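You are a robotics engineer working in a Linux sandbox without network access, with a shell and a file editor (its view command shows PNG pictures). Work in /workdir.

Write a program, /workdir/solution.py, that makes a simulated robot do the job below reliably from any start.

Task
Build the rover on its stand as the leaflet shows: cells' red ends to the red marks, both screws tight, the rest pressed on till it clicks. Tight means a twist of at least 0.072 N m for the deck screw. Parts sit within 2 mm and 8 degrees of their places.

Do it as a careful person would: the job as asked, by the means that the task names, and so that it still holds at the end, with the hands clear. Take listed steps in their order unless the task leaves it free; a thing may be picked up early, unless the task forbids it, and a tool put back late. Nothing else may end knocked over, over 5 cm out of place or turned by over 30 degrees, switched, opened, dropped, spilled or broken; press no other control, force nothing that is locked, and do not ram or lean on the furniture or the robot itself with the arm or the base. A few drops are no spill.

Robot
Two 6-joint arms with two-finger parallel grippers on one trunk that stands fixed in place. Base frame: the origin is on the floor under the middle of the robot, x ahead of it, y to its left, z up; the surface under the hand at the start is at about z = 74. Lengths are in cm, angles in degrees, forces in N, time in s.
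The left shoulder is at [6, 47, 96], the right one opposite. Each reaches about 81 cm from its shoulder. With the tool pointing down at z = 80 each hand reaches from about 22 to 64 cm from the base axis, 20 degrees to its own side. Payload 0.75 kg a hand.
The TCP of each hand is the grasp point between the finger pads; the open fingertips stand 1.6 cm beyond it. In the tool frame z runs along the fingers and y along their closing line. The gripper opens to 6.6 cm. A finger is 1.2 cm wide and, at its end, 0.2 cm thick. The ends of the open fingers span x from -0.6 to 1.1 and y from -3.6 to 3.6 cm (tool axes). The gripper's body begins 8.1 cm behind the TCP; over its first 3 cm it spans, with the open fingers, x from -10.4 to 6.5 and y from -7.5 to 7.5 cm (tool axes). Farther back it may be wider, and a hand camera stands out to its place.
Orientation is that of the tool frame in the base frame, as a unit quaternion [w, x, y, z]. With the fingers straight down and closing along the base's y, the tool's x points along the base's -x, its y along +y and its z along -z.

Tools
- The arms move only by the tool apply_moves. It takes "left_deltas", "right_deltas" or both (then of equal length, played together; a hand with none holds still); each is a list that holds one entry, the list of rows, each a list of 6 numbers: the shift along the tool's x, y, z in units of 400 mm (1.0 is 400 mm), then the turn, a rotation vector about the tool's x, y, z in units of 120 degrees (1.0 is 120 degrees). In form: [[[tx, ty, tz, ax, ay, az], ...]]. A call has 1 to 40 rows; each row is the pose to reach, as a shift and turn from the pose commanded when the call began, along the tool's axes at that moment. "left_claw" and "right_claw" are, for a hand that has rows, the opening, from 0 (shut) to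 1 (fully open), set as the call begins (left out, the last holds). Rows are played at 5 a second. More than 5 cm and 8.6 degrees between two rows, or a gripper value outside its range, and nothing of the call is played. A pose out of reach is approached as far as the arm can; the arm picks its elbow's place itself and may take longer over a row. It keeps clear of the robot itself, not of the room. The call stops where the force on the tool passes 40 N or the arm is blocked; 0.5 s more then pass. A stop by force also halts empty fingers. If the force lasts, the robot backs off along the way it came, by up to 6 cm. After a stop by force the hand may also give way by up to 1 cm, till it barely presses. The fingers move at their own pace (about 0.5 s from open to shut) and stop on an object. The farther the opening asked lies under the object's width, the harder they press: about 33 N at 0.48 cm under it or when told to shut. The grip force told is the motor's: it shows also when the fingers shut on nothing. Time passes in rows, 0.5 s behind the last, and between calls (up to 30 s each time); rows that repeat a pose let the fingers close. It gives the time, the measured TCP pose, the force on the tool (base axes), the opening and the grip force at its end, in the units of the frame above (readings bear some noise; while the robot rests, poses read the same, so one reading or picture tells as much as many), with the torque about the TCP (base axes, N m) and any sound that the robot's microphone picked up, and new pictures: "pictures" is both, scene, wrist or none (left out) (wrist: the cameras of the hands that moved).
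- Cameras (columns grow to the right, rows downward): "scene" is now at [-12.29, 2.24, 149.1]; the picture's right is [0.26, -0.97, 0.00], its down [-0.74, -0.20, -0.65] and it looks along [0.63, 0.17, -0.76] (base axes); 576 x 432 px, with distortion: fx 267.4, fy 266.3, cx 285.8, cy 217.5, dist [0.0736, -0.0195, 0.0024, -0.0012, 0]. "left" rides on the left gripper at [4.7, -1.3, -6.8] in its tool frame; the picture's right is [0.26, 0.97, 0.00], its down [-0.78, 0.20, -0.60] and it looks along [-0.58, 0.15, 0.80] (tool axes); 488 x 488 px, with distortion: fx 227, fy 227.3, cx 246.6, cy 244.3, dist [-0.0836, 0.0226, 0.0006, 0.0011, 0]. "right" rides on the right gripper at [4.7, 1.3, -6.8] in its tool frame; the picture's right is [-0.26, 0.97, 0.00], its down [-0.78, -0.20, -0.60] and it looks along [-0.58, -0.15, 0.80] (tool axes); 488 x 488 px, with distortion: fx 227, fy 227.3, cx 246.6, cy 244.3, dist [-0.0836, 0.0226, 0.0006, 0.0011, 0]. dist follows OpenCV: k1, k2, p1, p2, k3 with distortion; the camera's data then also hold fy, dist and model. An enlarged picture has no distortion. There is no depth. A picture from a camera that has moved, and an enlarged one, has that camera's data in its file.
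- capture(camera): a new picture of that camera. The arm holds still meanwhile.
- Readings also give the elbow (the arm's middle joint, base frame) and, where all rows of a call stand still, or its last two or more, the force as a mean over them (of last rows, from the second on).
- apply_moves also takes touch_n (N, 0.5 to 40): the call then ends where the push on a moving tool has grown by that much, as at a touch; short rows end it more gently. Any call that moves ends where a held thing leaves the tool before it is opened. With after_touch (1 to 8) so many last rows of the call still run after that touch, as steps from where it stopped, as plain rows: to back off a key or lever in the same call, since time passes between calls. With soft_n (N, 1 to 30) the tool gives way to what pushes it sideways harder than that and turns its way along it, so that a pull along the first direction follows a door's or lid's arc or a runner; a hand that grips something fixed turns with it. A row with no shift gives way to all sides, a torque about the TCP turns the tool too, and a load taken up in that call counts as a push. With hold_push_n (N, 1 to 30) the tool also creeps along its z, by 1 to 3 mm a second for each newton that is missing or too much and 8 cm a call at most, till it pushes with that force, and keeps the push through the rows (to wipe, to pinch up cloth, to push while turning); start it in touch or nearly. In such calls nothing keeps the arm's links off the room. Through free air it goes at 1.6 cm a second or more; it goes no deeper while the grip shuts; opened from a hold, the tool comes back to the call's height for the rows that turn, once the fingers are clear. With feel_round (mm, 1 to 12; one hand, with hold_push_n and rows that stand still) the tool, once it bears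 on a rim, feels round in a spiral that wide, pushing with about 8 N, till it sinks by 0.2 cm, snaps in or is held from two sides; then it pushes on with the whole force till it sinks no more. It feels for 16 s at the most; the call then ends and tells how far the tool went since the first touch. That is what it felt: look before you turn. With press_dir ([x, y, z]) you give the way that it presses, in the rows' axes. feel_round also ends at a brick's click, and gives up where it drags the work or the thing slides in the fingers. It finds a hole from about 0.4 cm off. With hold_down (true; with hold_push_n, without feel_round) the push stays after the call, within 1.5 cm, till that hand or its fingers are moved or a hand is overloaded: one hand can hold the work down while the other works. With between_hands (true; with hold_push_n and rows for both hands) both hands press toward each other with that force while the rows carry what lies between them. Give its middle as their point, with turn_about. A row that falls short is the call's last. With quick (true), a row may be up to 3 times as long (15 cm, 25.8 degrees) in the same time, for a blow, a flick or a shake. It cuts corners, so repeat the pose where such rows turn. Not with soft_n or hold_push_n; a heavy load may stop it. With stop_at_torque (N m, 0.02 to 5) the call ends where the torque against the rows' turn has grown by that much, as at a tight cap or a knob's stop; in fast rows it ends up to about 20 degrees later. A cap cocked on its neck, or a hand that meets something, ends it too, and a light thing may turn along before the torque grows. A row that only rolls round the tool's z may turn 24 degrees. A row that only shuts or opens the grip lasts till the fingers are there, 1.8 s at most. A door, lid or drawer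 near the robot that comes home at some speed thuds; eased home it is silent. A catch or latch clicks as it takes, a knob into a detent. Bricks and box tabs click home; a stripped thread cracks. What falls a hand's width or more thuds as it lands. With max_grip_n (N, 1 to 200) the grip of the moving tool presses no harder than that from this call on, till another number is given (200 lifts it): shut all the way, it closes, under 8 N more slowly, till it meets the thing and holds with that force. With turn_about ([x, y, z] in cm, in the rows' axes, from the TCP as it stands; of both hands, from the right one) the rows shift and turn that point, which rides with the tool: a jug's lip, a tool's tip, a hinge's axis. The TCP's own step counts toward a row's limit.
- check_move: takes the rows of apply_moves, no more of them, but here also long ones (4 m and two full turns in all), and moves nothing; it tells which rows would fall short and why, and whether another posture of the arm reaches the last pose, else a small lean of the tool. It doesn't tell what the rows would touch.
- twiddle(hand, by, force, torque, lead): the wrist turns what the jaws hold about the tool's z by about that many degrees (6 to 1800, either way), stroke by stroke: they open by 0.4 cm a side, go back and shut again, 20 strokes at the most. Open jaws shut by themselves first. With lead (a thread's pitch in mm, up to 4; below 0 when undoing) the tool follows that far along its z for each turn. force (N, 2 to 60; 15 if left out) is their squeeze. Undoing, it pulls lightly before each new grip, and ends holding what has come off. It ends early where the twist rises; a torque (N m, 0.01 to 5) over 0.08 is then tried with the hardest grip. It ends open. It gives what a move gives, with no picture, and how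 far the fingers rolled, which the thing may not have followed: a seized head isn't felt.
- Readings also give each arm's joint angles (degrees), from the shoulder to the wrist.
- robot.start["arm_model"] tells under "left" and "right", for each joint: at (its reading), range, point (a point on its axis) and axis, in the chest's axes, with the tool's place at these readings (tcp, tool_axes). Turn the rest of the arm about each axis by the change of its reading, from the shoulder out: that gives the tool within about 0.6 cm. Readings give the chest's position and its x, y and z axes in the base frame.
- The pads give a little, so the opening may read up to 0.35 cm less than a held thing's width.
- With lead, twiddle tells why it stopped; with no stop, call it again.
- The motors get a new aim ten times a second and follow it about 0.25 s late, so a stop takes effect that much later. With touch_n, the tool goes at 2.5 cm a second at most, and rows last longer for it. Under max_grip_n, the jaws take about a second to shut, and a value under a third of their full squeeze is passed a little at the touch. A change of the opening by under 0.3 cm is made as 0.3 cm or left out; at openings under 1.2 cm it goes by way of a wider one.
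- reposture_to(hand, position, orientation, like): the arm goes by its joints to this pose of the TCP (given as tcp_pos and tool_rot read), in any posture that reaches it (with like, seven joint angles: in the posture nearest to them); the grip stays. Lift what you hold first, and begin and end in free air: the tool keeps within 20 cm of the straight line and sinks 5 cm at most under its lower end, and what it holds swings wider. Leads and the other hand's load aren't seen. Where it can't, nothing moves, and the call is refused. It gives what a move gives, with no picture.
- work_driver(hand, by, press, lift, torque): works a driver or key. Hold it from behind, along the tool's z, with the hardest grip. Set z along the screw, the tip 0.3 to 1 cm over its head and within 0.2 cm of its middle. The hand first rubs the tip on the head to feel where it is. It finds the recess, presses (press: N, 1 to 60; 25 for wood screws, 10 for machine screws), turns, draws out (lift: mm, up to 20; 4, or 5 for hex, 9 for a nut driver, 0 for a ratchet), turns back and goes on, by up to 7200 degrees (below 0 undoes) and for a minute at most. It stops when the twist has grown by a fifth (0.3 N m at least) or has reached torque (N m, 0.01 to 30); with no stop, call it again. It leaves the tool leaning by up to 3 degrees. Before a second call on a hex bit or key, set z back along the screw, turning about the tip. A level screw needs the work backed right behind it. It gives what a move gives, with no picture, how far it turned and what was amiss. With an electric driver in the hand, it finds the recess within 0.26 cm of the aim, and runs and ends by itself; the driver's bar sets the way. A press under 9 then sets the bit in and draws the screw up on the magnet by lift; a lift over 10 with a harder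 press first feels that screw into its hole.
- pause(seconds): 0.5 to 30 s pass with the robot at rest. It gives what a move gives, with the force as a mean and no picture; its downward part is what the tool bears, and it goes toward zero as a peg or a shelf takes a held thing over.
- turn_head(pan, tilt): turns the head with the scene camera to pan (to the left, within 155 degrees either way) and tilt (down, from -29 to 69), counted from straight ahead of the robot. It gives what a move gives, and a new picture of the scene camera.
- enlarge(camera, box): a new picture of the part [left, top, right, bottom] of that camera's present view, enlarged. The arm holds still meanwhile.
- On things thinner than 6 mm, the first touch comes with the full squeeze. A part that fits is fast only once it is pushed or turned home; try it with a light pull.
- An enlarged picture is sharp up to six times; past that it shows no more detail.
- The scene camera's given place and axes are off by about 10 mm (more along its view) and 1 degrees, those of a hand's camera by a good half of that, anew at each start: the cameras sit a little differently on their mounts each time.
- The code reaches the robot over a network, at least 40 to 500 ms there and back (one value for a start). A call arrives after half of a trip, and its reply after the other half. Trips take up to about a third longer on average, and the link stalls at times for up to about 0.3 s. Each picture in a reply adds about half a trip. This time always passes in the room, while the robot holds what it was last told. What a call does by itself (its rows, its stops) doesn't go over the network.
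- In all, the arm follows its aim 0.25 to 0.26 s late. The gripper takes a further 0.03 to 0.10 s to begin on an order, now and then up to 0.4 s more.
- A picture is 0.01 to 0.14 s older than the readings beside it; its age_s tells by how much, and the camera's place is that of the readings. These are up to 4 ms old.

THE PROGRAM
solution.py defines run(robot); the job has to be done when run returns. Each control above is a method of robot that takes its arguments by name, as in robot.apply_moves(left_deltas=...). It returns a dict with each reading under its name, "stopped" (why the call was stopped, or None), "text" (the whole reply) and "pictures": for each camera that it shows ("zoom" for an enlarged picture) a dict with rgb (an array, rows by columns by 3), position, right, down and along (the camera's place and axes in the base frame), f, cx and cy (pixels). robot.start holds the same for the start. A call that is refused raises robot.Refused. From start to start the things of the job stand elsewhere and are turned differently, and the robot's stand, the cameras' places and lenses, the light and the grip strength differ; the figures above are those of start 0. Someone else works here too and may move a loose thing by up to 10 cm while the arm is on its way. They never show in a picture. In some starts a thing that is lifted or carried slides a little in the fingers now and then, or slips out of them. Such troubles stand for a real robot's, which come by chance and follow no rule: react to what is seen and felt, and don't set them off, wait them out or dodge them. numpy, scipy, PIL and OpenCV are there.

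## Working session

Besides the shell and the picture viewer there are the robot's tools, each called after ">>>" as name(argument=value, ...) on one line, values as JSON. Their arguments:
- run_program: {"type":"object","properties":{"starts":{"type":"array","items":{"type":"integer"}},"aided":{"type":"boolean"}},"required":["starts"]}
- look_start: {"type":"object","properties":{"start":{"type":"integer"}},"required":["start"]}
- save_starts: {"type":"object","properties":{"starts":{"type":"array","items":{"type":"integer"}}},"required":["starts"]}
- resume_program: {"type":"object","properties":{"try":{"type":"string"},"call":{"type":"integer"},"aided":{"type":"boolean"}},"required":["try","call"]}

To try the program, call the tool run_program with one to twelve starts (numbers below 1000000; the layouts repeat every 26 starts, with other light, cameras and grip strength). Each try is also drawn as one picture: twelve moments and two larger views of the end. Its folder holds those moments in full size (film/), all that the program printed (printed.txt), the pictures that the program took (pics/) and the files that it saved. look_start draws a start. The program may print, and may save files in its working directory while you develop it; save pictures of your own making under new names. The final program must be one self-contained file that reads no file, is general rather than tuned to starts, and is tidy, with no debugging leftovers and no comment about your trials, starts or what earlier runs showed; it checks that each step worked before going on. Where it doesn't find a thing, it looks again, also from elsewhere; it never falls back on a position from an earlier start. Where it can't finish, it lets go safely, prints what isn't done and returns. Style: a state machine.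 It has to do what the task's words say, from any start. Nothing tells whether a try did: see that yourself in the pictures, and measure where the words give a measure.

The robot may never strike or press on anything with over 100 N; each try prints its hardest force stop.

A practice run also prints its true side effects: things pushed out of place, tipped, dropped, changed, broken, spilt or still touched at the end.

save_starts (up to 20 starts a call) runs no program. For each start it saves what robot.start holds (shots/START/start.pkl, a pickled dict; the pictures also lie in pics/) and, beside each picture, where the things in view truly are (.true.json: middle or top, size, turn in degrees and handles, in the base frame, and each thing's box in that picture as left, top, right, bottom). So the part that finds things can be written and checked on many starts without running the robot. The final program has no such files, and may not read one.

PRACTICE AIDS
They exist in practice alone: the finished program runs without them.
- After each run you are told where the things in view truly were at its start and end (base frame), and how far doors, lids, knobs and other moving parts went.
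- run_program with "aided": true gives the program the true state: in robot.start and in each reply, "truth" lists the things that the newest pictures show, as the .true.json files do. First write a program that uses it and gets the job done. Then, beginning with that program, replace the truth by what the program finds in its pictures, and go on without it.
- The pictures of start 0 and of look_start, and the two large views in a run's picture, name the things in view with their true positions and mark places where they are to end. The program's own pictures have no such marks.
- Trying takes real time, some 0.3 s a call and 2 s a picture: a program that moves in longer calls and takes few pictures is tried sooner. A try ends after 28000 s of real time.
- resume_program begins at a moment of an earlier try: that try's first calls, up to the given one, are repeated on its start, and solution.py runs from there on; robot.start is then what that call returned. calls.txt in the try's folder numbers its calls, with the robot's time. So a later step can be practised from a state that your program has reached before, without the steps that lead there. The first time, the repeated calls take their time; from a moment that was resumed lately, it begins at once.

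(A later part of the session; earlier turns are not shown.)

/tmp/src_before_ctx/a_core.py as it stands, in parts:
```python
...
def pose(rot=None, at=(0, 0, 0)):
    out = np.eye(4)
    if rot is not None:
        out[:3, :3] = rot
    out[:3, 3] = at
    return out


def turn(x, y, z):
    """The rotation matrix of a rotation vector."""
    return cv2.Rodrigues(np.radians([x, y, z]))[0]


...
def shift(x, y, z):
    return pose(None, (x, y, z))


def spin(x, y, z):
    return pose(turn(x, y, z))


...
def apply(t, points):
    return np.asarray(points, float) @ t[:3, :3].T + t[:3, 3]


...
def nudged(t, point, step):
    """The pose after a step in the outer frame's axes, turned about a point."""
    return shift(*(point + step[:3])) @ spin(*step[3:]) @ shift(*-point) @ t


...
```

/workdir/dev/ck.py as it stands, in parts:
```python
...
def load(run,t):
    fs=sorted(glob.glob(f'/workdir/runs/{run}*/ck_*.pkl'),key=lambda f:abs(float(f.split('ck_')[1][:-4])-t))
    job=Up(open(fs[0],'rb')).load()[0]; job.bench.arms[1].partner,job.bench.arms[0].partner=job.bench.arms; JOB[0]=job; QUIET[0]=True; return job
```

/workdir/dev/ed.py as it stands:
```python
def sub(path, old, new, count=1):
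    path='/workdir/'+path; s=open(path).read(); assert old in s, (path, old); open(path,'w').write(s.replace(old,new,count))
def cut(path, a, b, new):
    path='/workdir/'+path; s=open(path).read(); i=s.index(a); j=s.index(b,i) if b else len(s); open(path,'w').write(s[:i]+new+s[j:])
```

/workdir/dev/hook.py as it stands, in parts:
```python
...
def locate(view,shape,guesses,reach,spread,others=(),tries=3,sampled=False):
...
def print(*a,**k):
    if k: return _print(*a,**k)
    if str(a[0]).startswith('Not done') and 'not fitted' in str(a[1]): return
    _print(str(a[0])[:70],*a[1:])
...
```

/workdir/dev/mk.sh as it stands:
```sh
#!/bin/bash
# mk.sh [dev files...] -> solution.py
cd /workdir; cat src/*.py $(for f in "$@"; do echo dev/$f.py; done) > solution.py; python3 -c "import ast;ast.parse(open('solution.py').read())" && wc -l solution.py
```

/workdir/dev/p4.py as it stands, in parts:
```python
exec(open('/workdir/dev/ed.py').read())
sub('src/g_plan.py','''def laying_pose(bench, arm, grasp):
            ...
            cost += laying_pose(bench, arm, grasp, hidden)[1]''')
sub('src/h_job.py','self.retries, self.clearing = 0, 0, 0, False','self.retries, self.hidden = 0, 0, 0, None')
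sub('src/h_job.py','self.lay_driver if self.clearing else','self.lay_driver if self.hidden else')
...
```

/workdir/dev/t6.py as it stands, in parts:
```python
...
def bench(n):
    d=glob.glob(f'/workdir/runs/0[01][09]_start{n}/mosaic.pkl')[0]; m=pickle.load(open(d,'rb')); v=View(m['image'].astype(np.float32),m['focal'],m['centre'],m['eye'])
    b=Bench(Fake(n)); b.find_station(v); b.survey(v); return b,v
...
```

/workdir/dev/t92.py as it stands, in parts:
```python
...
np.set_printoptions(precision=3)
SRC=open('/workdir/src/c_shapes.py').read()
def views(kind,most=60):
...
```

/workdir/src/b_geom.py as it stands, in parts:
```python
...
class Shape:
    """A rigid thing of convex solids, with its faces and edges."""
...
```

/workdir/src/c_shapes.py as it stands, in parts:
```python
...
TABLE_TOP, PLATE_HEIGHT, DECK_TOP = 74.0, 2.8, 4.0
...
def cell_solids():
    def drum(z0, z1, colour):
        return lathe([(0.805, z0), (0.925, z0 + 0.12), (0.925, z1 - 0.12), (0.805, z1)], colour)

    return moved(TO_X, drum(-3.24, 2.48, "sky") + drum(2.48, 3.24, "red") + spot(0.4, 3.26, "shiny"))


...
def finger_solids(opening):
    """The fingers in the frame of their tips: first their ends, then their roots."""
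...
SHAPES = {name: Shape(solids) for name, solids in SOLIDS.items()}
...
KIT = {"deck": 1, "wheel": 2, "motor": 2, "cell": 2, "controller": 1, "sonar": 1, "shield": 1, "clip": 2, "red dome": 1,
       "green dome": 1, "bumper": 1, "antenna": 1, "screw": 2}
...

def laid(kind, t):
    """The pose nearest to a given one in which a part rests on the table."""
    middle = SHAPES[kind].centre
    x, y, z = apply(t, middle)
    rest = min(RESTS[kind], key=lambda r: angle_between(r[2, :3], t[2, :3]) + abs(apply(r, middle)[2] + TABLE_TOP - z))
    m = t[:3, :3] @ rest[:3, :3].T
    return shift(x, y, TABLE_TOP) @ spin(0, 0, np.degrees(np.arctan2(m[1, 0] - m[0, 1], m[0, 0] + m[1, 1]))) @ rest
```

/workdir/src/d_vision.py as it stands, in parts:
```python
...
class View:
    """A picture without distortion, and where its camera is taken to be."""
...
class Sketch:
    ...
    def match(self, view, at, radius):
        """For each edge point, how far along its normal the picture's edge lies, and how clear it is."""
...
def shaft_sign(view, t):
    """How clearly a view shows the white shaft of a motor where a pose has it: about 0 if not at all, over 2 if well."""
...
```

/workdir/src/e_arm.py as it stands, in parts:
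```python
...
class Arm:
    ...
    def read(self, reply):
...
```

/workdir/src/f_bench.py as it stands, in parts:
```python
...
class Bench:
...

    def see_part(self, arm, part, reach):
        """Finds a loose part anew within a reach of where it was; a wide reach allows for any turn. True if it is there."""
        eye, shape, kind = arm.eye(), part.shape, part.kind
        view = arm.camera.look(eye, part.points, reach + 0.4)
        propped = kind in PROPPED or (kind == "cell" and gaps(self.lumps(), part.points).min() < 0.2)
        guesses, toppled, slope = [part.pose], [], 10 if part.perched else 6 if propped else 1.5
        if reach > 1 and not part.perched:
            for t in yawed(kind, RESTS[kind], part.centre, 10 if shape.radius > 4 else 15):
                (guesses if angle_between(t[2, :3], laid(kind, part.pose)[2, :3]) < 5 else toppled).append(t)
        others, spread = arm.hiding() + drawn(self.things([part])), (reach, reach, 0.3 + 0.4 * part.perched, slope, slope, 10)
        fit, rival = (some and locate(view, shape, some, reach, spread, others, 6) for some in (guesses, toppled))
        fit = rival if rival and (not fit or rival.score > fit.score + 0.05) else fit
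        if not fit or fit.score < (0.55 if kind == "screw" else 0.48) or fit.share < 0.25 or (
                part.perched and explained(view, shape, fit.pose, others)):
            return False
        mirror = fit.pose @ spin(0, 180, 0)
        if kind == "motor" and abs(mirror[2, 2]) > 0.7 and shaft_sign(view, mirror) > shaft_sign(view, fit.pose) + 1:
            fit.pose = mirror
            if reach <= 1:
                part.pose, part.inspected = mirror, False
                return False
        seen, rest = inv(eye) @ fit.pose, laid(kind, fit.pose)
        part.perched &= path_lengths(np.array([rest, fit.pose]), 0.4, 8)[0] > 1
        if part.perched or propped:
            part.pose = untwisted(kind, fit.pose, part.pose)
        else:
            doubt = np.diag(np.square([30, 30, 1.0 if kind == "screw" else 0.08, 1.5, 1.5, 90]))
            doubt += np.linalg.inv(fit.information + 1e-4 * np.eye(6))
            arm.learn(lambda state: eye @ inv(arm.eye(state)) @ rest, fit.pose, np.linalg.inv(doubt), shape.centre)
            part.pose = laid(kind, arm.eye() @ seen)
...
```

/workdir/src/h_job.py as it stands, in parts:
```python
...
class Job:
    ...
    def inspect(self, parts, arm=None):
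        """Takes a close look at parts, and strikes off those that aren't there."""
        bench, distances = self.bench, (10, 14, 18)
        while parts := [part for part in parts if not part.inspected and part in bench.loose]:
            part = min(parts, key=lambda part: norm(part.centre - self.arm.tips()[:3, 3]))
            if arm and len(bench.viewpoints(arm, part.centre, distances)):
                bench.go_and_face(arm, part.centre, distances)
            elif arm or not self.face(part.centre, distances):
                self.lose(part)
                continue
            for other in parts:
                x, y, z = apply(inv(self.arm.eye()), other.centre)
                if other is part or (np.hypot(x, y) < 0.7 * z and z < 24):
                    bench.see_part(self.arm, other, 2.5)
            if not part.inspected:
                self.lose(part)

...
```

```bash
cd /workdir && grep -ln "\.pkl" dev/*.py | head -20; grep -n "^class View" -A22 src/d_vision.py; grep -n "def hiding" -A5 src/e_arm.py src/f_bench.py; grep -n "def fingers" -A8 src/e_arm.py
```

```text
dev/ck.py
dev/e10.py
dev/e12.py
dev/e13.py
dev/e19.py
dev/e5.py
dev/e50.py
dev/e6.py
dev/hook.py
dev/lg.py
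dev/m_chassis.py
dev/m_driver2.py
dev/m_finger2.py
dev/m_parts.py
dev/m_parts2.py
dev/m_stand3.py
dev/rf.py
dev/t102.py
dev/t11.py
dev/t14.py
55:class View:
56-    """A picture without distortion, and where its camera is taken to be."""
57-
58-    def __init__(self, image, focal, centre, eye):
59-        self.image, self.focal, self.centre, self.eye = image, focal, np.array(centre, float), eye
60-        self.size = np.array(image.shape[1::-1])
61-
62-    def flat(self, points):
63-        """The pixels of points in the camera's frame."""
64-        return points[..., :2] / np.maximum(points[..., 2:], 0.05) * self.focal + self.centre
65-
66-    def pixels(self, points):
67-        return self.flat(apply(inv(self.eye), points))
68-
69-    def rays(self, pixels):
70-        return np.c_[(pixels - self.centre) / self.focal, np.ones(len(pixels))]
71-
72-    def ground(self, pixels, height):
73-        """The points at a height that pixels show."""
74-        rays = self.rays(pixels) @ self.eye[:3, :3].T
75-        return self.eye[:3, 3] + rays * (height - self.eye[2, 3]) / np.minimum(rays[:, 2:], -1e-3)
76-
77-    def scale(self, point):
src/e_arm.py:169:    def hiding(self):
src/e_arm.py-170-        """The fingers and their load as (shape, pose) pairs."""
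src/e_arm.py-171-        return self.fingers() + ([(self.load.shape, self.tips() @ self.held())] if self.load else [])
src/e_arm.py-172-
src/e_arm.py-173-    def spheres(self, joints, opening=None, loaded=True):
src/e_arm.py-174-        """Centres (..., n, 3) and radii of spheres that cover the arm and its load."""
--
src/f_bench.py:103:    def hiding(self, arm):
src/f_bench.py-104-        """What of the arms may hide things from a hand's camera."""
src/f_bench.py-105-        return arm.hiding() + ([] if arm.partner.parked else arm.partner.hiding())
src/f_bench.py-106-
src/f_bench.py-107-    def things(self, without=()):
src/f_bench.py-108-        return [thing for thing in self.fixtures + self.fitted + self.loose if thing not in without]
165:    def fingers(self):
166-        """The fingers as (shape, pose) pairs."""
167-        return [(Shape(solids), self.tips()) for solids in finger_solids(self.opening)]
168-
169-    def hiding(self):
170-        """The fingers and their load as (shape, pose) pairs."""
171-        return self.fingers() + ([(self.load.shape, self.tips() @ self.held())] if self.load else [])
172-
173-    def spheres(self, joints, opening=None, loaded=True):
```

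```bash
cd /workdir && cat dev/lg.py | head -30; python3 - <<'E'
exec(open('/workdir/dev/ed.py').read())
sub('src/f_bench.py','''    def see_part(self, arm, part, reach):
        """Finds a loose part anew within a reach of where it was; a wide reach allows for any turn. True if it is there."""
''','''    def see_part(self, arm, part, reach, least_share=0.25):
        """Finds a loose part anew within a reach of where it was; a wide reach allows for any turn. True if it is there."""
''')
sub('src/f_bench.py','''fit.share < 0.25 or (
                part.perched''','''fit.share < least_share or (
                part.perched''')
sub('src/f_bench.py','''        mirror = fit.pose @ spin(0, 180, 0)
        if kind == "motor" and abs(mirror[2, 2]) > 0.7 and shaft_sign(view, mirror) > shaft_sign(view, fit.pose) + 1:
            fit.pose = mirror
            if reach <= 1:
                part.pose, part.inspected = mirror, False
                return False
''','''        first = fit.pose
        if len(guesses) == 1 and fit.score < 0.8 and kind in KIT and kind != "screw":
            rival = locate(view, shape, [end_for_end(kind, first)], 1.2, spread, others)
            fit = rival if rival and rival.score > fit.score + 0.12 and rival.share > fit.share - 0.1 else fit
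        mirror = fit.pose @ spin(0, 180, 0)
        if kind == "motor" and abs(mirror[2, 2]) > 0.7 and shaft_sign(view, mirror) > shaft_sign(view, fit.pose) + 1:
            fit.pose = mirror
        if reach <= 1 and fit.pose is not first:
            part.pose, part.inspected = fit.pose, False
            return False
''')
sub('src/c_shapes.py','''def laid(kind, t):''','''def end_for_end(kind, t):
    """The pose of a part after half a turn about its most upright axis."""
    return nudged(t, apply(t, SHAPES[kind].centre), np.r_[0, 0, 0, 180 * t[:3, abs(t[2, :3]).argmax()]])


def laid(kind, t):''')
sub('src/h_job.py','''                    bench.see_part(self.arm, other, 2.5)
''','''                    bench.see_part(self.arm, other, 2.5, 0.25 if other is part else 0.75)
''')
E
dev/mk.sh hook; grep -n "see_part" src/*.py | cut -c1-140
```

```text
import pickle,glob,json,numpy as np,cv2
def load(run):
    """log entries that hold a picture, with the file's name"""
    d=glob.glob(f'/workdir/runs/{run}'+('' if run.endswith('/') else '*'))[0]
    L=pickle.load(open(d+'/log.pkl','rb')); fs=sorted(f for f in glob.glob(d+'/pics/*.png') if '/000_' not in f)
    out=[]; i=0
    for e in L:
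        for c in sorted(e['pics']):
            p=dict(e['pics'][c]); p['file']=fs[i]; p['tag']=e['tag']; p['e']=e; i+=1; out.append(p)
    assert i==len(fs),(i,len(fs))
    return out
3307 solution.py
src/f_bench.py:418:    def see_part(self, arm, part, reach, least_share=0.25):
src/h_job.py:126:                    bench.see_part(self.arm, other, 2.5, 0.25 if other is part else 0.75)
src/h_job.py:243:            if not bench.see_part(arm, part, 0.8) and not part.inspected:
src/h_job.py:256:            bench.see_part(arm, part, 0.5)
src/h_job.py:340:        bench.see_part(arm, part, 1.5)
src/h_job.py:605:        if not arm or not bench.see_part(arm, driver, 2.5):
src/h_job.py:607:        bench.see_part(arm, bench.holder, 1.0)
src/h_job.py:612:            if not bench.see_part(arm, driver, 1.0):
src/h_job.py:614:            bench.see_part(arm, bench.holder, 1.0)
src/h_job.py:641:        bench.see_part(arm, driver, 1.5)
src/h_job.py:715:            bench.see_part(arm, holder, 1.0)
src/h_job.py:727:        if not bench.see_part(arm, driver, 1.0):
```

```bash
cd /workdir && cat > dev/t_flip.py <<'E'
import sys,glob,re,pickle,numpy as np,cv2
S={}
exec(''.join(open(f).read() for f in sorted(glob.glob('/workdir/src/*.py'))),S); globals().update(S)
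n=0;flips=[]
for run in sys.argv[1:]:
    for line in open(run+'/notes.txt'):
        m=re.match(r'   #(\d+) ([a-z ]+) (\d\.\d+) sh(\S+) .* n1 r(0.8|2.5|1.5|0.5)',line)
        if not m or m[2] not in KIT or m[2]=='screw' or not 0.48<float(m[3])<0.8: continue
        d=pickle.load(open(f'{run}/o/{int(m[1]):04d}.pkl','rb'))
        view=View(cv2.imdecode(d['jpg'],1).astype(np.float32)/255*1.5,d['focal'],d['centre'],d['eye'])
        others=[(SHAPES[k],p) for k,p in d['others'] if k in SHAPES]
        fp=[p for k,p in d['others'] if k=='fingers']
        if fp:
            op=d['opening'][0 if fp[0][1,3]>-100 else 1]
            best=None
            for op in d['opening']:
                o=others+[(Shape(s),fp[0]) for s in finger_solids(op)]
                f=locate(view,SHAPES[m[2]],[d['pose']],0.5,d['spread'],o)
                if f and (not best or f.score>best[0].score): best=(f,o)
            if not best: continue
            fit,others=best
        else: continue
        r=locate(view,SHAPES[m[2]],[end_for_end(m[2],fit.pose)],1.2,d['spread'],others); n+=1
        if r and r.score>fit.score+0.08: print(run[5:],m[1],m[2],m[3],round(fit.score,2),round(fit.share,2),'->',round(r.score,2),round(r.share,2),flush=True)
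print(n,'tested')
E
(timeout 400 python3 dev/t_flip.py runs/072_* runs/069_* runs/068_* & timeout 400 python3 dev/t_flip.py runs/067_* runs/066_* runs/065_*; wait)
```

```text
072_start132 124 cell 0.72 0.73 1.0 -> 0.92 1.0
072_start132 140 cell 0.76 0.75 0.99 -> 0.92 1.0
072_start132 154 cell 0.62 0.63 1.0 -> 0.88 1.0
072_start132 155 cell 0.55 0.57 1.0 -> 0.8 1.0
072_start132 166 cell 0.66 0.7 0.86 -> 0.94 1.0
072_start132 167 cell 0.64 0.65 0.98 -> 0.93 1.0
072_start132 181 cell 0.65 0.65 1.0 -> 0.94 1.0
072_start132 182 cell 0.51 0.33 0.85 -> 0.55 0.69
068_start82 51 red dome 0.57 0.71 1.0 -> 0.79 1.0
108 tested
115 tested
```

```bash
cd /workdir && cat > dev/t_flip2.py <<'E'
import sys,glob,re,pickle,numpy as np,cv2
S={}
exec(''.join(open(f).read() for f in sorted(glob.glob('/workdir/src/*.py'))),S); globals().update(S)
for k in (112,113,125,126,128,129,141,142):
        d=pickle.load(open(f'runs/072_start132/o/{k:04d}.pkl','rb'))
        view=View(cv2.imdecode(d['jpg'],1).astype(np.float32)/255*1.5,d['focal'],d['centre'],d['eye'])
        others=[(SHAPES[k],p) for k,p in d['others'] if k in SHAPES]
        fp=[p for k,p in d['others'] if k=='fingers']
        o=others+[(Shape(s),fp[0]) for s in finger_solids(d['opening'][0])]
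        f=locate(view,SHAPES['cell'],list(d['guesses']),d['reach'],d['spread'],o)
        out=[k,d['shape'],round(f.score,2),round(f.share,2)]
        for base in (f.pose,d['guesses'][0]):
          for reach in (1.2,2):
            for sp in (d['spread'],(reach,reach)+tuple(d['spread'][2:])):
                r=locate(view,SHAPES['cell'],[end_for_end('cell',base)],reach,sp,o)
                out+=[r and (round(float(r.score),2),round(float(r.surprise),2))]
        print(*out)
E
python3 dev/t_flip2.py; sed -n 248,276p src/d_vision.py
```

```text
112 cell 0.64 1.0 (0.8, 0.07) (0.59, 0.01) (0.58, 0.03) (0.52, 0.08) (0.63, 0.02) (0.64, 0.01) (0.64, 0.01) (0.64, 0.0)
113 cell 0.69 1.0 (0.56, 0.03) (0.54, 0.02) (0.52, 0.08) (0.54, 0.06) (0.58, 0.02) (0.58, 0.02) (0.57, 0.03) (0.59, 0.01)
125 cell 0.75 1.0 (0.94, 0.01) (0.94, 0.0) (0.92, 0.01) (0.93, 0.0) (0.93, 0.0) (0.94, 0.0) (0.94, 0.0) (0.94, 0.0)
126 cell 0.71 0.96 (0.91, 0.01) (0.38, 0.05) (0.5, 0.1) (0.7, 0.01) (0.9, 0.01) (0.53, 0.03) (0.9, 0.01) (0.44, 0.02)
128 cell 0.77 1.0 (0.93, 0.01) (0.94, 0.0) (0.93, 0.01) (0.94, 0.0) (0.93, 0.01) (0.94, 0.01) (0.93, 0.01) (0.91, 0.0)
129 cell 0.72 0.86 (0.57, 0.0) (0.5, 0.0) (0.67, 0.04) (0.7, 0.02) (0.89, 0.01) (0.9, 0.01) (0.89, 0.01) (0.54, 0.17)
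141 cell 0.71 0.92 (0.91, 0.01) (0.91, 0.01) (0.69, 0.03) (0.7, 0.02) (0.91, 0.01) (0.9, 0.0) (0.9, 0.01) (0.9, 0.0)
142 cell 0.66 1.0 (0.95, 0.01) (0.7, 0.01) (0.96, 0.01) (0.7, 0.01) (0.91, 0.01) (0.93, 0.01) (0.7, 0.03) (0.72, 0.01)

def refine(view, shape, t, expected, prior, radii, edges):
    """Draws a pose onto the picture's edges; the prior is the information about the expected pose."""
    for radius in radii:
        sketch = Sketch(view, shape, t, edges)
        if len(sketch.at) < 10 or not len(sketch.spots):
            return None
        for _ in range(4):
            centre, points = apply(t, shape.centre), apply(t, sketch.points)
            offset, clear = sketch.match(view, view.pixels(points), radius)
            slopes = np.einsum("nk,nkj->nj", sketch.normal, pixel_rates(view, points, centre))
            pull, step = prior @ step_to(t, expected, shape.centre), np.zeros(6)
            for width in (radius, radius / 1.5, radius / 2, radius / 2):
                weight = clear / (1 + ((offset - slopes @ step) / width) ** 2) ** 2 * 3 / radius
                information = slopes.T @ (slopes * weight[:, None])
                step = np.linalg.solve(information + prior, slopes.T @ (weight * offset) + pull)
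            t = nudged(t, centre, step)
            if np.std(slopes @ step) < 0.06:
                break
    counts = np.where(sketch.inner == sketch.outer, 0.4, 1.0)
    on_edges = np.average(np.sqrt(clear) * np.exp(-((offset - slopes @ step) / 1.2) ** 2), weights=counts)
    in_colour = sketch.weights @ view.shows(sketch.spots, sketch.colours)
    rim = (sketch.outer < 0) & (sketch.behind < 0) & (sketch.inner != SHINY)
    beyond = (sketch.at + (2 + 0.2 * view.scale(centre)) * sketch.normal)[rim]
    spill = view.shows(beyond, sketch.inner[rim]).sum() / (rim.sum() + 10)
    away = step_to(t, expected, shape.centre)
    return Fit(t, np.sqrt(on_edges * in_colour) - 0.5 * spill, on_edges, 0.006 * away @ prior @ away, information / 10, sketch.share)
```

```bash
cd /workdir && python3 - <<'E'
exec(open('/workdir/dev/ed.py').read())
sub('src/f_bench.py','''        if len(guesses) == 1 and fit.score < 0.8 and kind in KIT and kind != "screw":
            rival = locate(view, shape, [end_for_end(kind, first)], 1.2, spread, others)
            fit = rival if rival and rival.score > fit.score + 0.12 and rival.share > fit.share - 0.1 else fit
''','''        if kind == "cell":  # its blue body looks the same end for end
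            rival = locate(view, shape, [first @ shift(-CELL_CAP, 0, 0) @ spin(0, 0, 180)], 0.4, spread, others, 2, True)
            fit = rival if rival and rival.score + 0.5 * rival.share > fit.score + 0.5 * fit.share + 0.08 else fit
''')
cut('src/c_shapes.py','def end_for_end(kind, t):','def laid(kind, t):','')
sub('src/c_shapes.py','''drum(-3.24, 2.48, "sky") + drum(2.48, 3.24, "red")''','''drum(-3.24, 3.24 - CELL_CAP, "sky") + drum(3.24 - CELL_CAP, 3.24, "red")''')
E
grep -n "def laid" -B4 src/c_shapes.py; sed -n 1,14p src/c_shapes.py
```

```text
202-    axis = ROUND.get(kind, 0 * EZ)
203-    return t @ spin(*axis * (rotvec(inv(t) @ like) @ axis))
204-
205-
206:def laid(kind, t):


# ---------------------------------------------------------------- the kit
# The rover's frame: x to the right, y to its rear, z up from the chassis plate's top.
# Each part's frame is parallel to it when the part is fitted (the left motor, wheel and cell are turned).

TABLE_TOP, PLATE_HEIGHT, DECK_TOP = 74.0, 2.8, 4.0
BORNE = np.array([(0, -1, 4.5), (0, 1, 1.3), (1, 0, 5.4), (-1, 0, 5.4)])  # the edges within which the stand bears the chassis
SCREW_HOLES, SCREW_RISE = ((-1.8, -6.2), (1.1, 6.7)), 0.47  # how far a screw stands out before it is driven


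def peg(radius, zs, colour, at):
    return lathe([(radius, zs[0]), (radius, zs[1] - 0.12), (radius - 0.1, zs[1])], colour, at, 12)
```

```bash
cd /workdir && python3 - <<'E'
exec(open('/workdir/dev/ed.py').read())
sub('src/c_shapes.py','TABLE_TOP, PLATE_HEIGHT, DECK_TOP = 74.0, 2.8, 4.0','TABLE_TOP, PLATE_HEIGHT, DECK_TOP, CELL_CAP = 74.0, 2.8, 4.0, 0.76')
s=open('dev/t_flip.py').read()
s=s.replace("m[2] not in KIT or m[2]=='screw' or not 0.48<float(m[3])<0.8","m[2]!='cell' or float(m[3])<0.48")
s=s.replace(" n1 r(0.8|2.5|1.5|0.5)"," n\\d+ r(0.8|2.5|1.5|0.5)")
s=s.replace("[end_for_end(m[2],fit.pose)],1.2,d['spread'],others)","[fit.pose@shift(-CELL_CAP,0,0)@spin(0,0,180)],0.4,d['spread'],others,2,True)")
s=s.replace("if r and r.score>fit.score+0.08:","if r and r.score+.5*r.share>fit.score+.5*fit.share-0.05:")
open('dev/t_flip.py','w').write(s)
E
(timeout 400 python3 dev/t_flip.py runs/072_* runs/069_* runs/068_* & timeout 400 python3 dev/t_flip.py runs/067_* runs/066_* runs/065_*; wait)
```

```text
072_start132 23 cell 0.99 0.99 0.41 -> 0.94 0.61
072_start132 112 cell 0.66 0.88 0.66 -> 0.82 0.86
072_start132 113 cell 0.70 0.81 0.53 -> 0.91 0.75
072_start132 124 cell 0.72 0.73 1.0 -> 0.93 1.0
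072_start132 125 cell 0.68 0.93 0.6 -> 0.94 0.8
072_start132 126 cell 0.72 0.9 0.51 -> 0.89 0.76
072_start132 127 cell 0.83 0.8 0.99 -> 0.94 0.98
072_start132 128 cell 0.73 0.94 0.63 -> 0.93 0.82
072_start132 129 cell 0.70 0.89 0.49 -> 0.88 0.75
072_start132 140 cell 0.76 0.75 0.99 -> 0.91 1.0
072_start132 141 cell 0.71 0.92 0.59 -> 0.94 0.79
072_start132 142 cell 0.50 0.86 0.53 -> 0.93 0.69
072_start132 153 cell 0.64 0.81 0.72 -> 0.85 0.93
072_start132 154 cell 0.62 0.63 1.0 -> 0.89 1.0
072_start132 155 cell 0.55 0.57 1.0 -> 0.81 1.0
072_start132 166 cell 0.66 0.7 0.86 -> 0.94 1.0
072_start132 167 cell 0.64 0.65 0.98 -> 0.94 1.0
072_start132 168 cell 0.60 0.6 0.86 -> 0.92 1.0
072_start132 181 cell 0.65 0.65 1.0 -> 0.92 1.0
072_start132 182 cell 0.51 0.33 0.85 -> 0.65 0.56
072_start132 187 cell 0.77 0.75 0.43 -> 0.61 0.68
81 tested
068_start128 53 cell 0.95 0.74 1.0 -> 0.73 1.0
114 tested
```

```bash
cd /workdir && python3 - <<'E'
import sys,glob,re,pickle,numpy as np,cv2
S={}
exec(''.join(open(f).read() for f in sorted(glob.glob('/workdir/src/*.py'))),S); globals().update(S)
for k in (112,113,125,126,128,129,141,142):
        d=pickle.load(open(f'runs/072_start132/o/{k:04d}.pkl','rb'))
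        view=View(cv2.imdecode(d['jpg'],1).astype(np.float32)/255*1.5,d['focal'],d['centre'],d['eye'])
        others=[(SHAPES[k],p) for k,p in d['others'] if k in SHAPES]
        fp=[p for k,p in d['others'] if k=='fingers']
        o=others+[(Shape(s),fp[0]) for s in finger_solids(d['opening'][0])]
        f=locate(view,SHAPES['cell'],list(d['guesses']),d['reach'],d['spread'],o)
        r=locate(view,SHAPES['cell'],[f.pose@shift(-CELL_CAP,0,0)@spin(0,0,180)],0.4,d['spread'],o,2,True)
        print(k,round(f.score,2),round(f.share,2),round(r.score,2),round(r.share,2))
E
dev/mk.sh hook
```

```text
112 0.64 1.0 0.82 1.0
113 0.69 1.0 0.86 1.0
125 0.71 1.0 0.94 1.0
126 0.7 0.96 0.89 1.0
128 0.69 1.0 0.93 1.0
129 0.68 0.93 0.91 1.0
141 0.67 0.95 0.94 1.0
142 0.5 1.0 0.96 0.98
3302 solution.py
```

>>> run_program(starts=[135,136,137,138])

```text
start 135: the program ran to its end; ended at 3301 s after 1625 calls; force stops 0; side effects: none; picture: runs/073_start135/film.png
truly, at the start (base frame, cm): gear motor middle [40.5, -7.5, 75.1], turned -156.0 degrees; gear motor middle [39.3, -30.3, 75.1], turned -179.0 degrees; battery cell middle [51.2, 5.4, 74.9], turned 109.0 degrees; battery cell middle [52.3, 15.6, 74.9], turned 75.0 degrees; rover deck middle [32.3, -42.5, 75.8], turned 95.0 degrees; motor clip middle [50.5, -11.7, 74.6], turned 166.0 degrees; motor clip middle [31.4, -60.2, 74.6], turned 118.0 degrees; front bumper middle [56.5, 0.8, 74.8], turned -96.0 degrees; deck screw middle [44.7, -34.7, 74.4], turned 15.0 degrees; deck screw middle [28.9, -50.8, 74.4], turned -179.0 degrees; rover controller middle [32.2, 13.0, 74.8], turned 136.0 degrees; motor shield middle [64.0, 4.5, 74.9], turned 112.0 degrees; sonar sensor middle [40.2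, 12.8, 74.7], turned 137.0 degrees; lamp dome middle [55.3, -23.4, 74.6], turned 0.0 degrees; lamp dome middle [53.9, -20.0, 74.6], turned -104.0 degrees; rover antenna middle [64.3, 11.9, 74.8], turned -23.0 degrees
truly, at the end (base frame, cm): gear motor middle [46.4, -16.7, 77.9], turned 180.0 degrees; gear motor middle [46.4, -25.3, 77.9], turned 180.0 degrees; battery cell middle [41.3, -21.0, 77.7], turned 90.0 degrees; battery cell middle [38.2, -21.0, 77.7], turned -90.0 degrees; rover deck middle [42.7, -21.0, 80.8], turned -90.0 degrees; motor clip middle [44.6, -17.4, 78.2], turned -90.0 degrees; motor clip middle [44.6, -24.6, 78.2], turned 90.0 degrees; front bumper middle [35.5, -21.0, 77.6], turned -90.0 degrees; deck screw middle [49.1, -22.1, 80.3], turned -30.0 degrees; deck screw middle [36.2, -19.2, 80.4], turned -76.0 degrees; rover controller middle [43.3, -21.0, 81.6], turned -90.0 degrees; motor shield middle [37.2, -9.3, 74.9], turned 6.0 degrees; sonar sensor middle [40.2, 12.8, 74.7], turned 137.0 degrees; lamp dome middle [53.9, -20.0, 74.6], turned -104.0 degrees; rover antenna middle [64.3, 11.9, 74.8], turned -23.0 degrees; rover wheel middle [59.8, -13.0, 77.0], turned 158.0 degrees
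pick: the left arm was stopped: stopped in row 7 (left hand): the held
pick: the cell is not where it was
drive: the driver has not tightened the screw
pick: the right arm was stopped: stopped in row 8 (right hand): the he
carry: the right arm was stopped: stopped in row 19 (right hand): the 
hunt: the shield is nowhere to be seen
hunt: the shield is nowhere to be seen
hunt: the shield is nowhere to be seen
hunt: the shield is nowhere to be seen
hunt: the shield is nowhere to be seen
hunt: the shield is nowhere to be seen
hunt: the shield is nowhere to be seen
hunt: the shield is nowhere to be seen

start 136: the program ran to its end; ended at 3098 s after 1738 calls; force stops 0; side effects: none; picture: runs/073_start136/film.png
truly, at the start (base frame, cm): gear motor middle [30.5, 19.1, 75.1], turned -160.0 degrees; gear motor middle [37.9, -4.2, 75.1], turned 180.0 degrees; battery cell middle [45.4, 21.2, 74.9], turned 99.0 degrees; battery cell middle [28.4, 34.9, 74.9], turned 53.0 degrees; rover deck middle [61.1, -22.7, 74.8], turned -144.0 degrees; motor clip middle [44.9, 0.0, 74.6], turned 144.0 degrees; motor clip middle [44.6, -8.4, 74.6], turned 50.0 degrees; front bumper middle [47.5, 45.7, 74.8], turned -29.0 degrees; deck screw middle [30.9, -25.0, 74.4], turned 77.0 degrees; deck screw middle [28.9, 1.0, 74.3], turned 76.0 degrees; rover controller middle [47.5, 31.7, 74.8], turned -165.0 degrees; motor shield middle [56.6, 36.4, 74.9], turned 12.0 degrees; sonar sensor middle [57.2, 28.7, 74.7], turned 3.0 degrees; lamp dome middle [61.8, -11.0, 74.6], turned 41.0 degrees; lamp dome middle [28.3, 5.5, 74.6], turned -159.0 degrees; rover antenna middle [53.6, 10.7, 74.8], turned 123.0 degrees
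truly, at the end (base frame, cm): gear motor middle [46.5, 13.3, 77.9], turned 180.0 degrees; gear motor middle [46.4, 4.6, 77.9], turned 180.0 degrees; battery cell middle [38.4, 8.9, 77.7], turned -90.0 degrees; battery cell middle [41.4, 8.9, 77.7], turned 90.0 degrees; rover deck middle [42.7, 8.9, 80.8], turned -91.0 degrees; motor clip middle [44.7, 12.5, 78.2], turned 90.0 degrees; motor clip middle [44.6, 5.3, 78.2], turned 90.0 degrees; front bumper middle [35.6, 9.0, 77.6], turned -90.0 degrees; deck screw middle [36.2, 10.8, 80.4], turned -82.0 degrees; deck screw middle [49.1, 7.8, 80.3], turned -10.0 degrees; rover controller middle [43.3, 8.9, 81.6], turned -91.0 degrees; motor shield middle [43.0, 8.9, 82.7], turned -91.0 degrees; sonar sensor middle [37.4, 9.0, 82.4], turned -90.0 degrees; lamp dome middle [39.4, 11.0, 81.8], turned 78.0 degrees; lamp dome middle [39.3, 7.0, 81.8], turned -83.0 degrees; rover antenna middle [47.5, 8.9, 83.8], turned 55.0 degrees
pick: the motor is not where it was
pick: the cell is not where it was
return_driver: the driver does not go into its holder
return_driver: the driver does not go into its holder
return_driver: the driver does not go into its holder
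return_driver: the driver does not go into its holder
return_driver: the driver does not go into its holder
return_driver: the driver does not go into its holder
pick: the controller is not where it was

start 137: the program ran to its end; ended at 2576 s after 1087 calls; force stops 0; side effects: none; picture: runs/073_start137/film.png
truly, at the start (base frame, cm): gear motor middle [43.7, 22.7, 75.1], turned -176.0 degrees; gear motor middle [30.1, 2.9, 75.1], turned 154.0 degrees; battery cell middle [34.0, 26.3, 74.9], turned 178.0 degrees; battery cell middle [29.2, 43.6, 74.9], turned 89.0 degrees; rover deck middle [39.6, -11.0, 75.8], turned -88.0 degrees; motor clip middle [30.9, 20.3, 74.6], turned -63.0 degrees; motor clip middle [27.9, -23.3, 74.6], turned 33.0 degrees; front bumper middle [63.3, 38.1, 74.8], turned 87.0 degrees; rover controller middle [49.2, 44.2, 74.8], turned 159.0 degrees; motor shield middle [64.1, 48.4, 74.9], turned -115.0 degrees; sonar sensor middle [29.3, 13.0, 74.7], turned 50.0 degrees; lamp dome middle [34.4, -29.5, 74.6], turned -116.0 degrees; rover antenna middle [51.5, 34.5, 74.8], turned -138.0 degrees; rover wheel middle [54.0, 19.2, 77.0], turned 176.0 degrees; rover wheel middle [56.0, -2.5, 77.0], turned 154.0 degrees; cell holder middle [38.3, 32.0, 74.4], turned -90.0 degrees
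truly, at the end (base frame, cm): gear motor middle [46.4, 13.3, 77.9], turned 180.0 degrees; gear motor middle [46.4, 4.6, 77.9], turned 180.0 degrees; battery cell middle [41.5, 8.9, 77.7], turned 90.0 degrees; battery cell middle [38.3, 8.9, 77.7], turned -90.0 degrees; rover deck middle [42.7, 8.9, 80.8], turned -90.0 degrees; motor clip middle [44.6, 12.5, 78.2], turned 90.0 degrees; motor clip middle [44.6, 5.3, 78.2], turned 90.0 degrees; front bumper middle [35.6, 9.0, 77.6], turned -90.0 degrees; deck screw middle [49.1, 7.8, 80.3], turned 14.0 degrees; deck screw middle [36.2, 10.8, 80.4], turned 136.0 degrees; rover controller middle [43.3, 8.9, 81.6], turned -91.0 degrees; motor shield middle [43.0, 8.9, 82.7], turned -91.0 degrees; sonar sensor middle [37.4, 9.0, 82.4], turned -90.0 degrees; lamp dome middle [39.3, 11.0, 81.8], turned 86.0 degrees; lamp dome middle [39.3, 7.0, 81.8], turned -94.0 degrees; rover antenna middle [47.5, 8.9, 83.8], turned 68.0 degrees

start 138: the program ran to its end; ended at 2660 s after 1137 calls; force stops 0; side effects: rover screw0 on the floor; picture: runs/073_start138/film.png
truly, at the start (base frame, cm): gear motor middle [43.9, 18.7, 75.1], turned -172.0 degrees; gear motor middle [35.4, -8.6, 75.1], turned -157.0 degrees; battery cell middle [35.2, 8.7, 74.9], turned 64.0 degrees; battery cell middle [65.8, 40.6, 74.9], turned -94.0 degrees; rover deck middle [45.5, -18.7, 76.0], turned -98.0 degrees; motor clip middle [34.9, 20.1, 74.6], turned -33.0 degrees; motor clip middle [46.5, -31.9, 74.6], turned 133.0 degrees; front bumper middle [56.4, 33.1, 74.8], turned -156.0 degrees; deck screw middle [31.8, -32.6, 74.4], turned -156.0 degrees; deck screw middle [51.0, -5.7, 74.4], turned 153.0 degrees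; rover controller middle [62.8, 19.5, 74.8], turned -162.0 degrees; motor shield middle [34.2, 42.4, 74.9], turned 39.0 degrees; sonar sensor middle [53.0, 16.5, 74.7], turned 15.0 degrees; lamp dome middle [46.9, 13.0, 74.6], turned 39.0 degrees; lamp dome middle [34.9, -23.5, 74.6], turned -129.0 degrees; rover antenna middle [58.2, 42.2, 74.8], turned -38.0 degrees
truly, at the end (base frame, cm): gear motor middle [51.3, 8.4, 77.9], turned -179.0 degrees; gear motor middle [51.4, -0.2, 77.9], turned -180.0 degrees; battery cell middle [46.4, 4.0, 77.7], turned 91.0 degrees; battery cell middle [43.3, 3.9, 77.7], turned -89.0 degrees; rover deck middle [47.7, 4.0, 80.8], turned -89.0 degrees; motor clip middle [49.5, 7.6, 78.2], turned 91.0 degrees; motor clip middle [49.6, 0.4, 78.2], turned 91.0 degrees; front bumper middle [40.5, 3.9, 77.6], turned -89.0 degrees; rover controller middle [62.8, 19.5, 74.8], turned -162.0 degrees; motor shield middle [34.2, 42.4, 74.9], turned 39.0 degrees; sonar sensor middle [53.0, 16.5, 74.7], turned 15.0 degrees; lamp dome middle [46.9, 13.0, 74.6], turned 39.0 degrees; lamp dome middle [34.9, -23.5, 74.6], turned -129.0 degrees; rover antenna middle [58.2, 42.2, 74.8], turned -38.0 degrees; rover wheel middle [53.5, 23.2, 77.0], turned -170.0 degrees; rover wheel middle [58.5, -7.6, 77.0], turned 147.0 degrees
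pick: the grip on the screw is 0.0 cm wide, which doesn't fit
pick: the grip on the screw is 0.0 cm wide, which doesn't fit
pick: the grip on the screw is 0.0 cm wide, which doesn't fit
pick: the screw is not where it was
pick: the screw is not where it was
choose: there is no way to bring the screw to its place
choose: there is no way to bring the screw to its place
pick: the screw is not where it was
hunt: the screw is nowhere to be seen
choose: there is no way to bring the screw to its place
pick: the screw is not where it was
pick: the screw is not where it was
pick: the screw is not where it was
pick: the screw is not where it was
Not done: a screw is not tight
```

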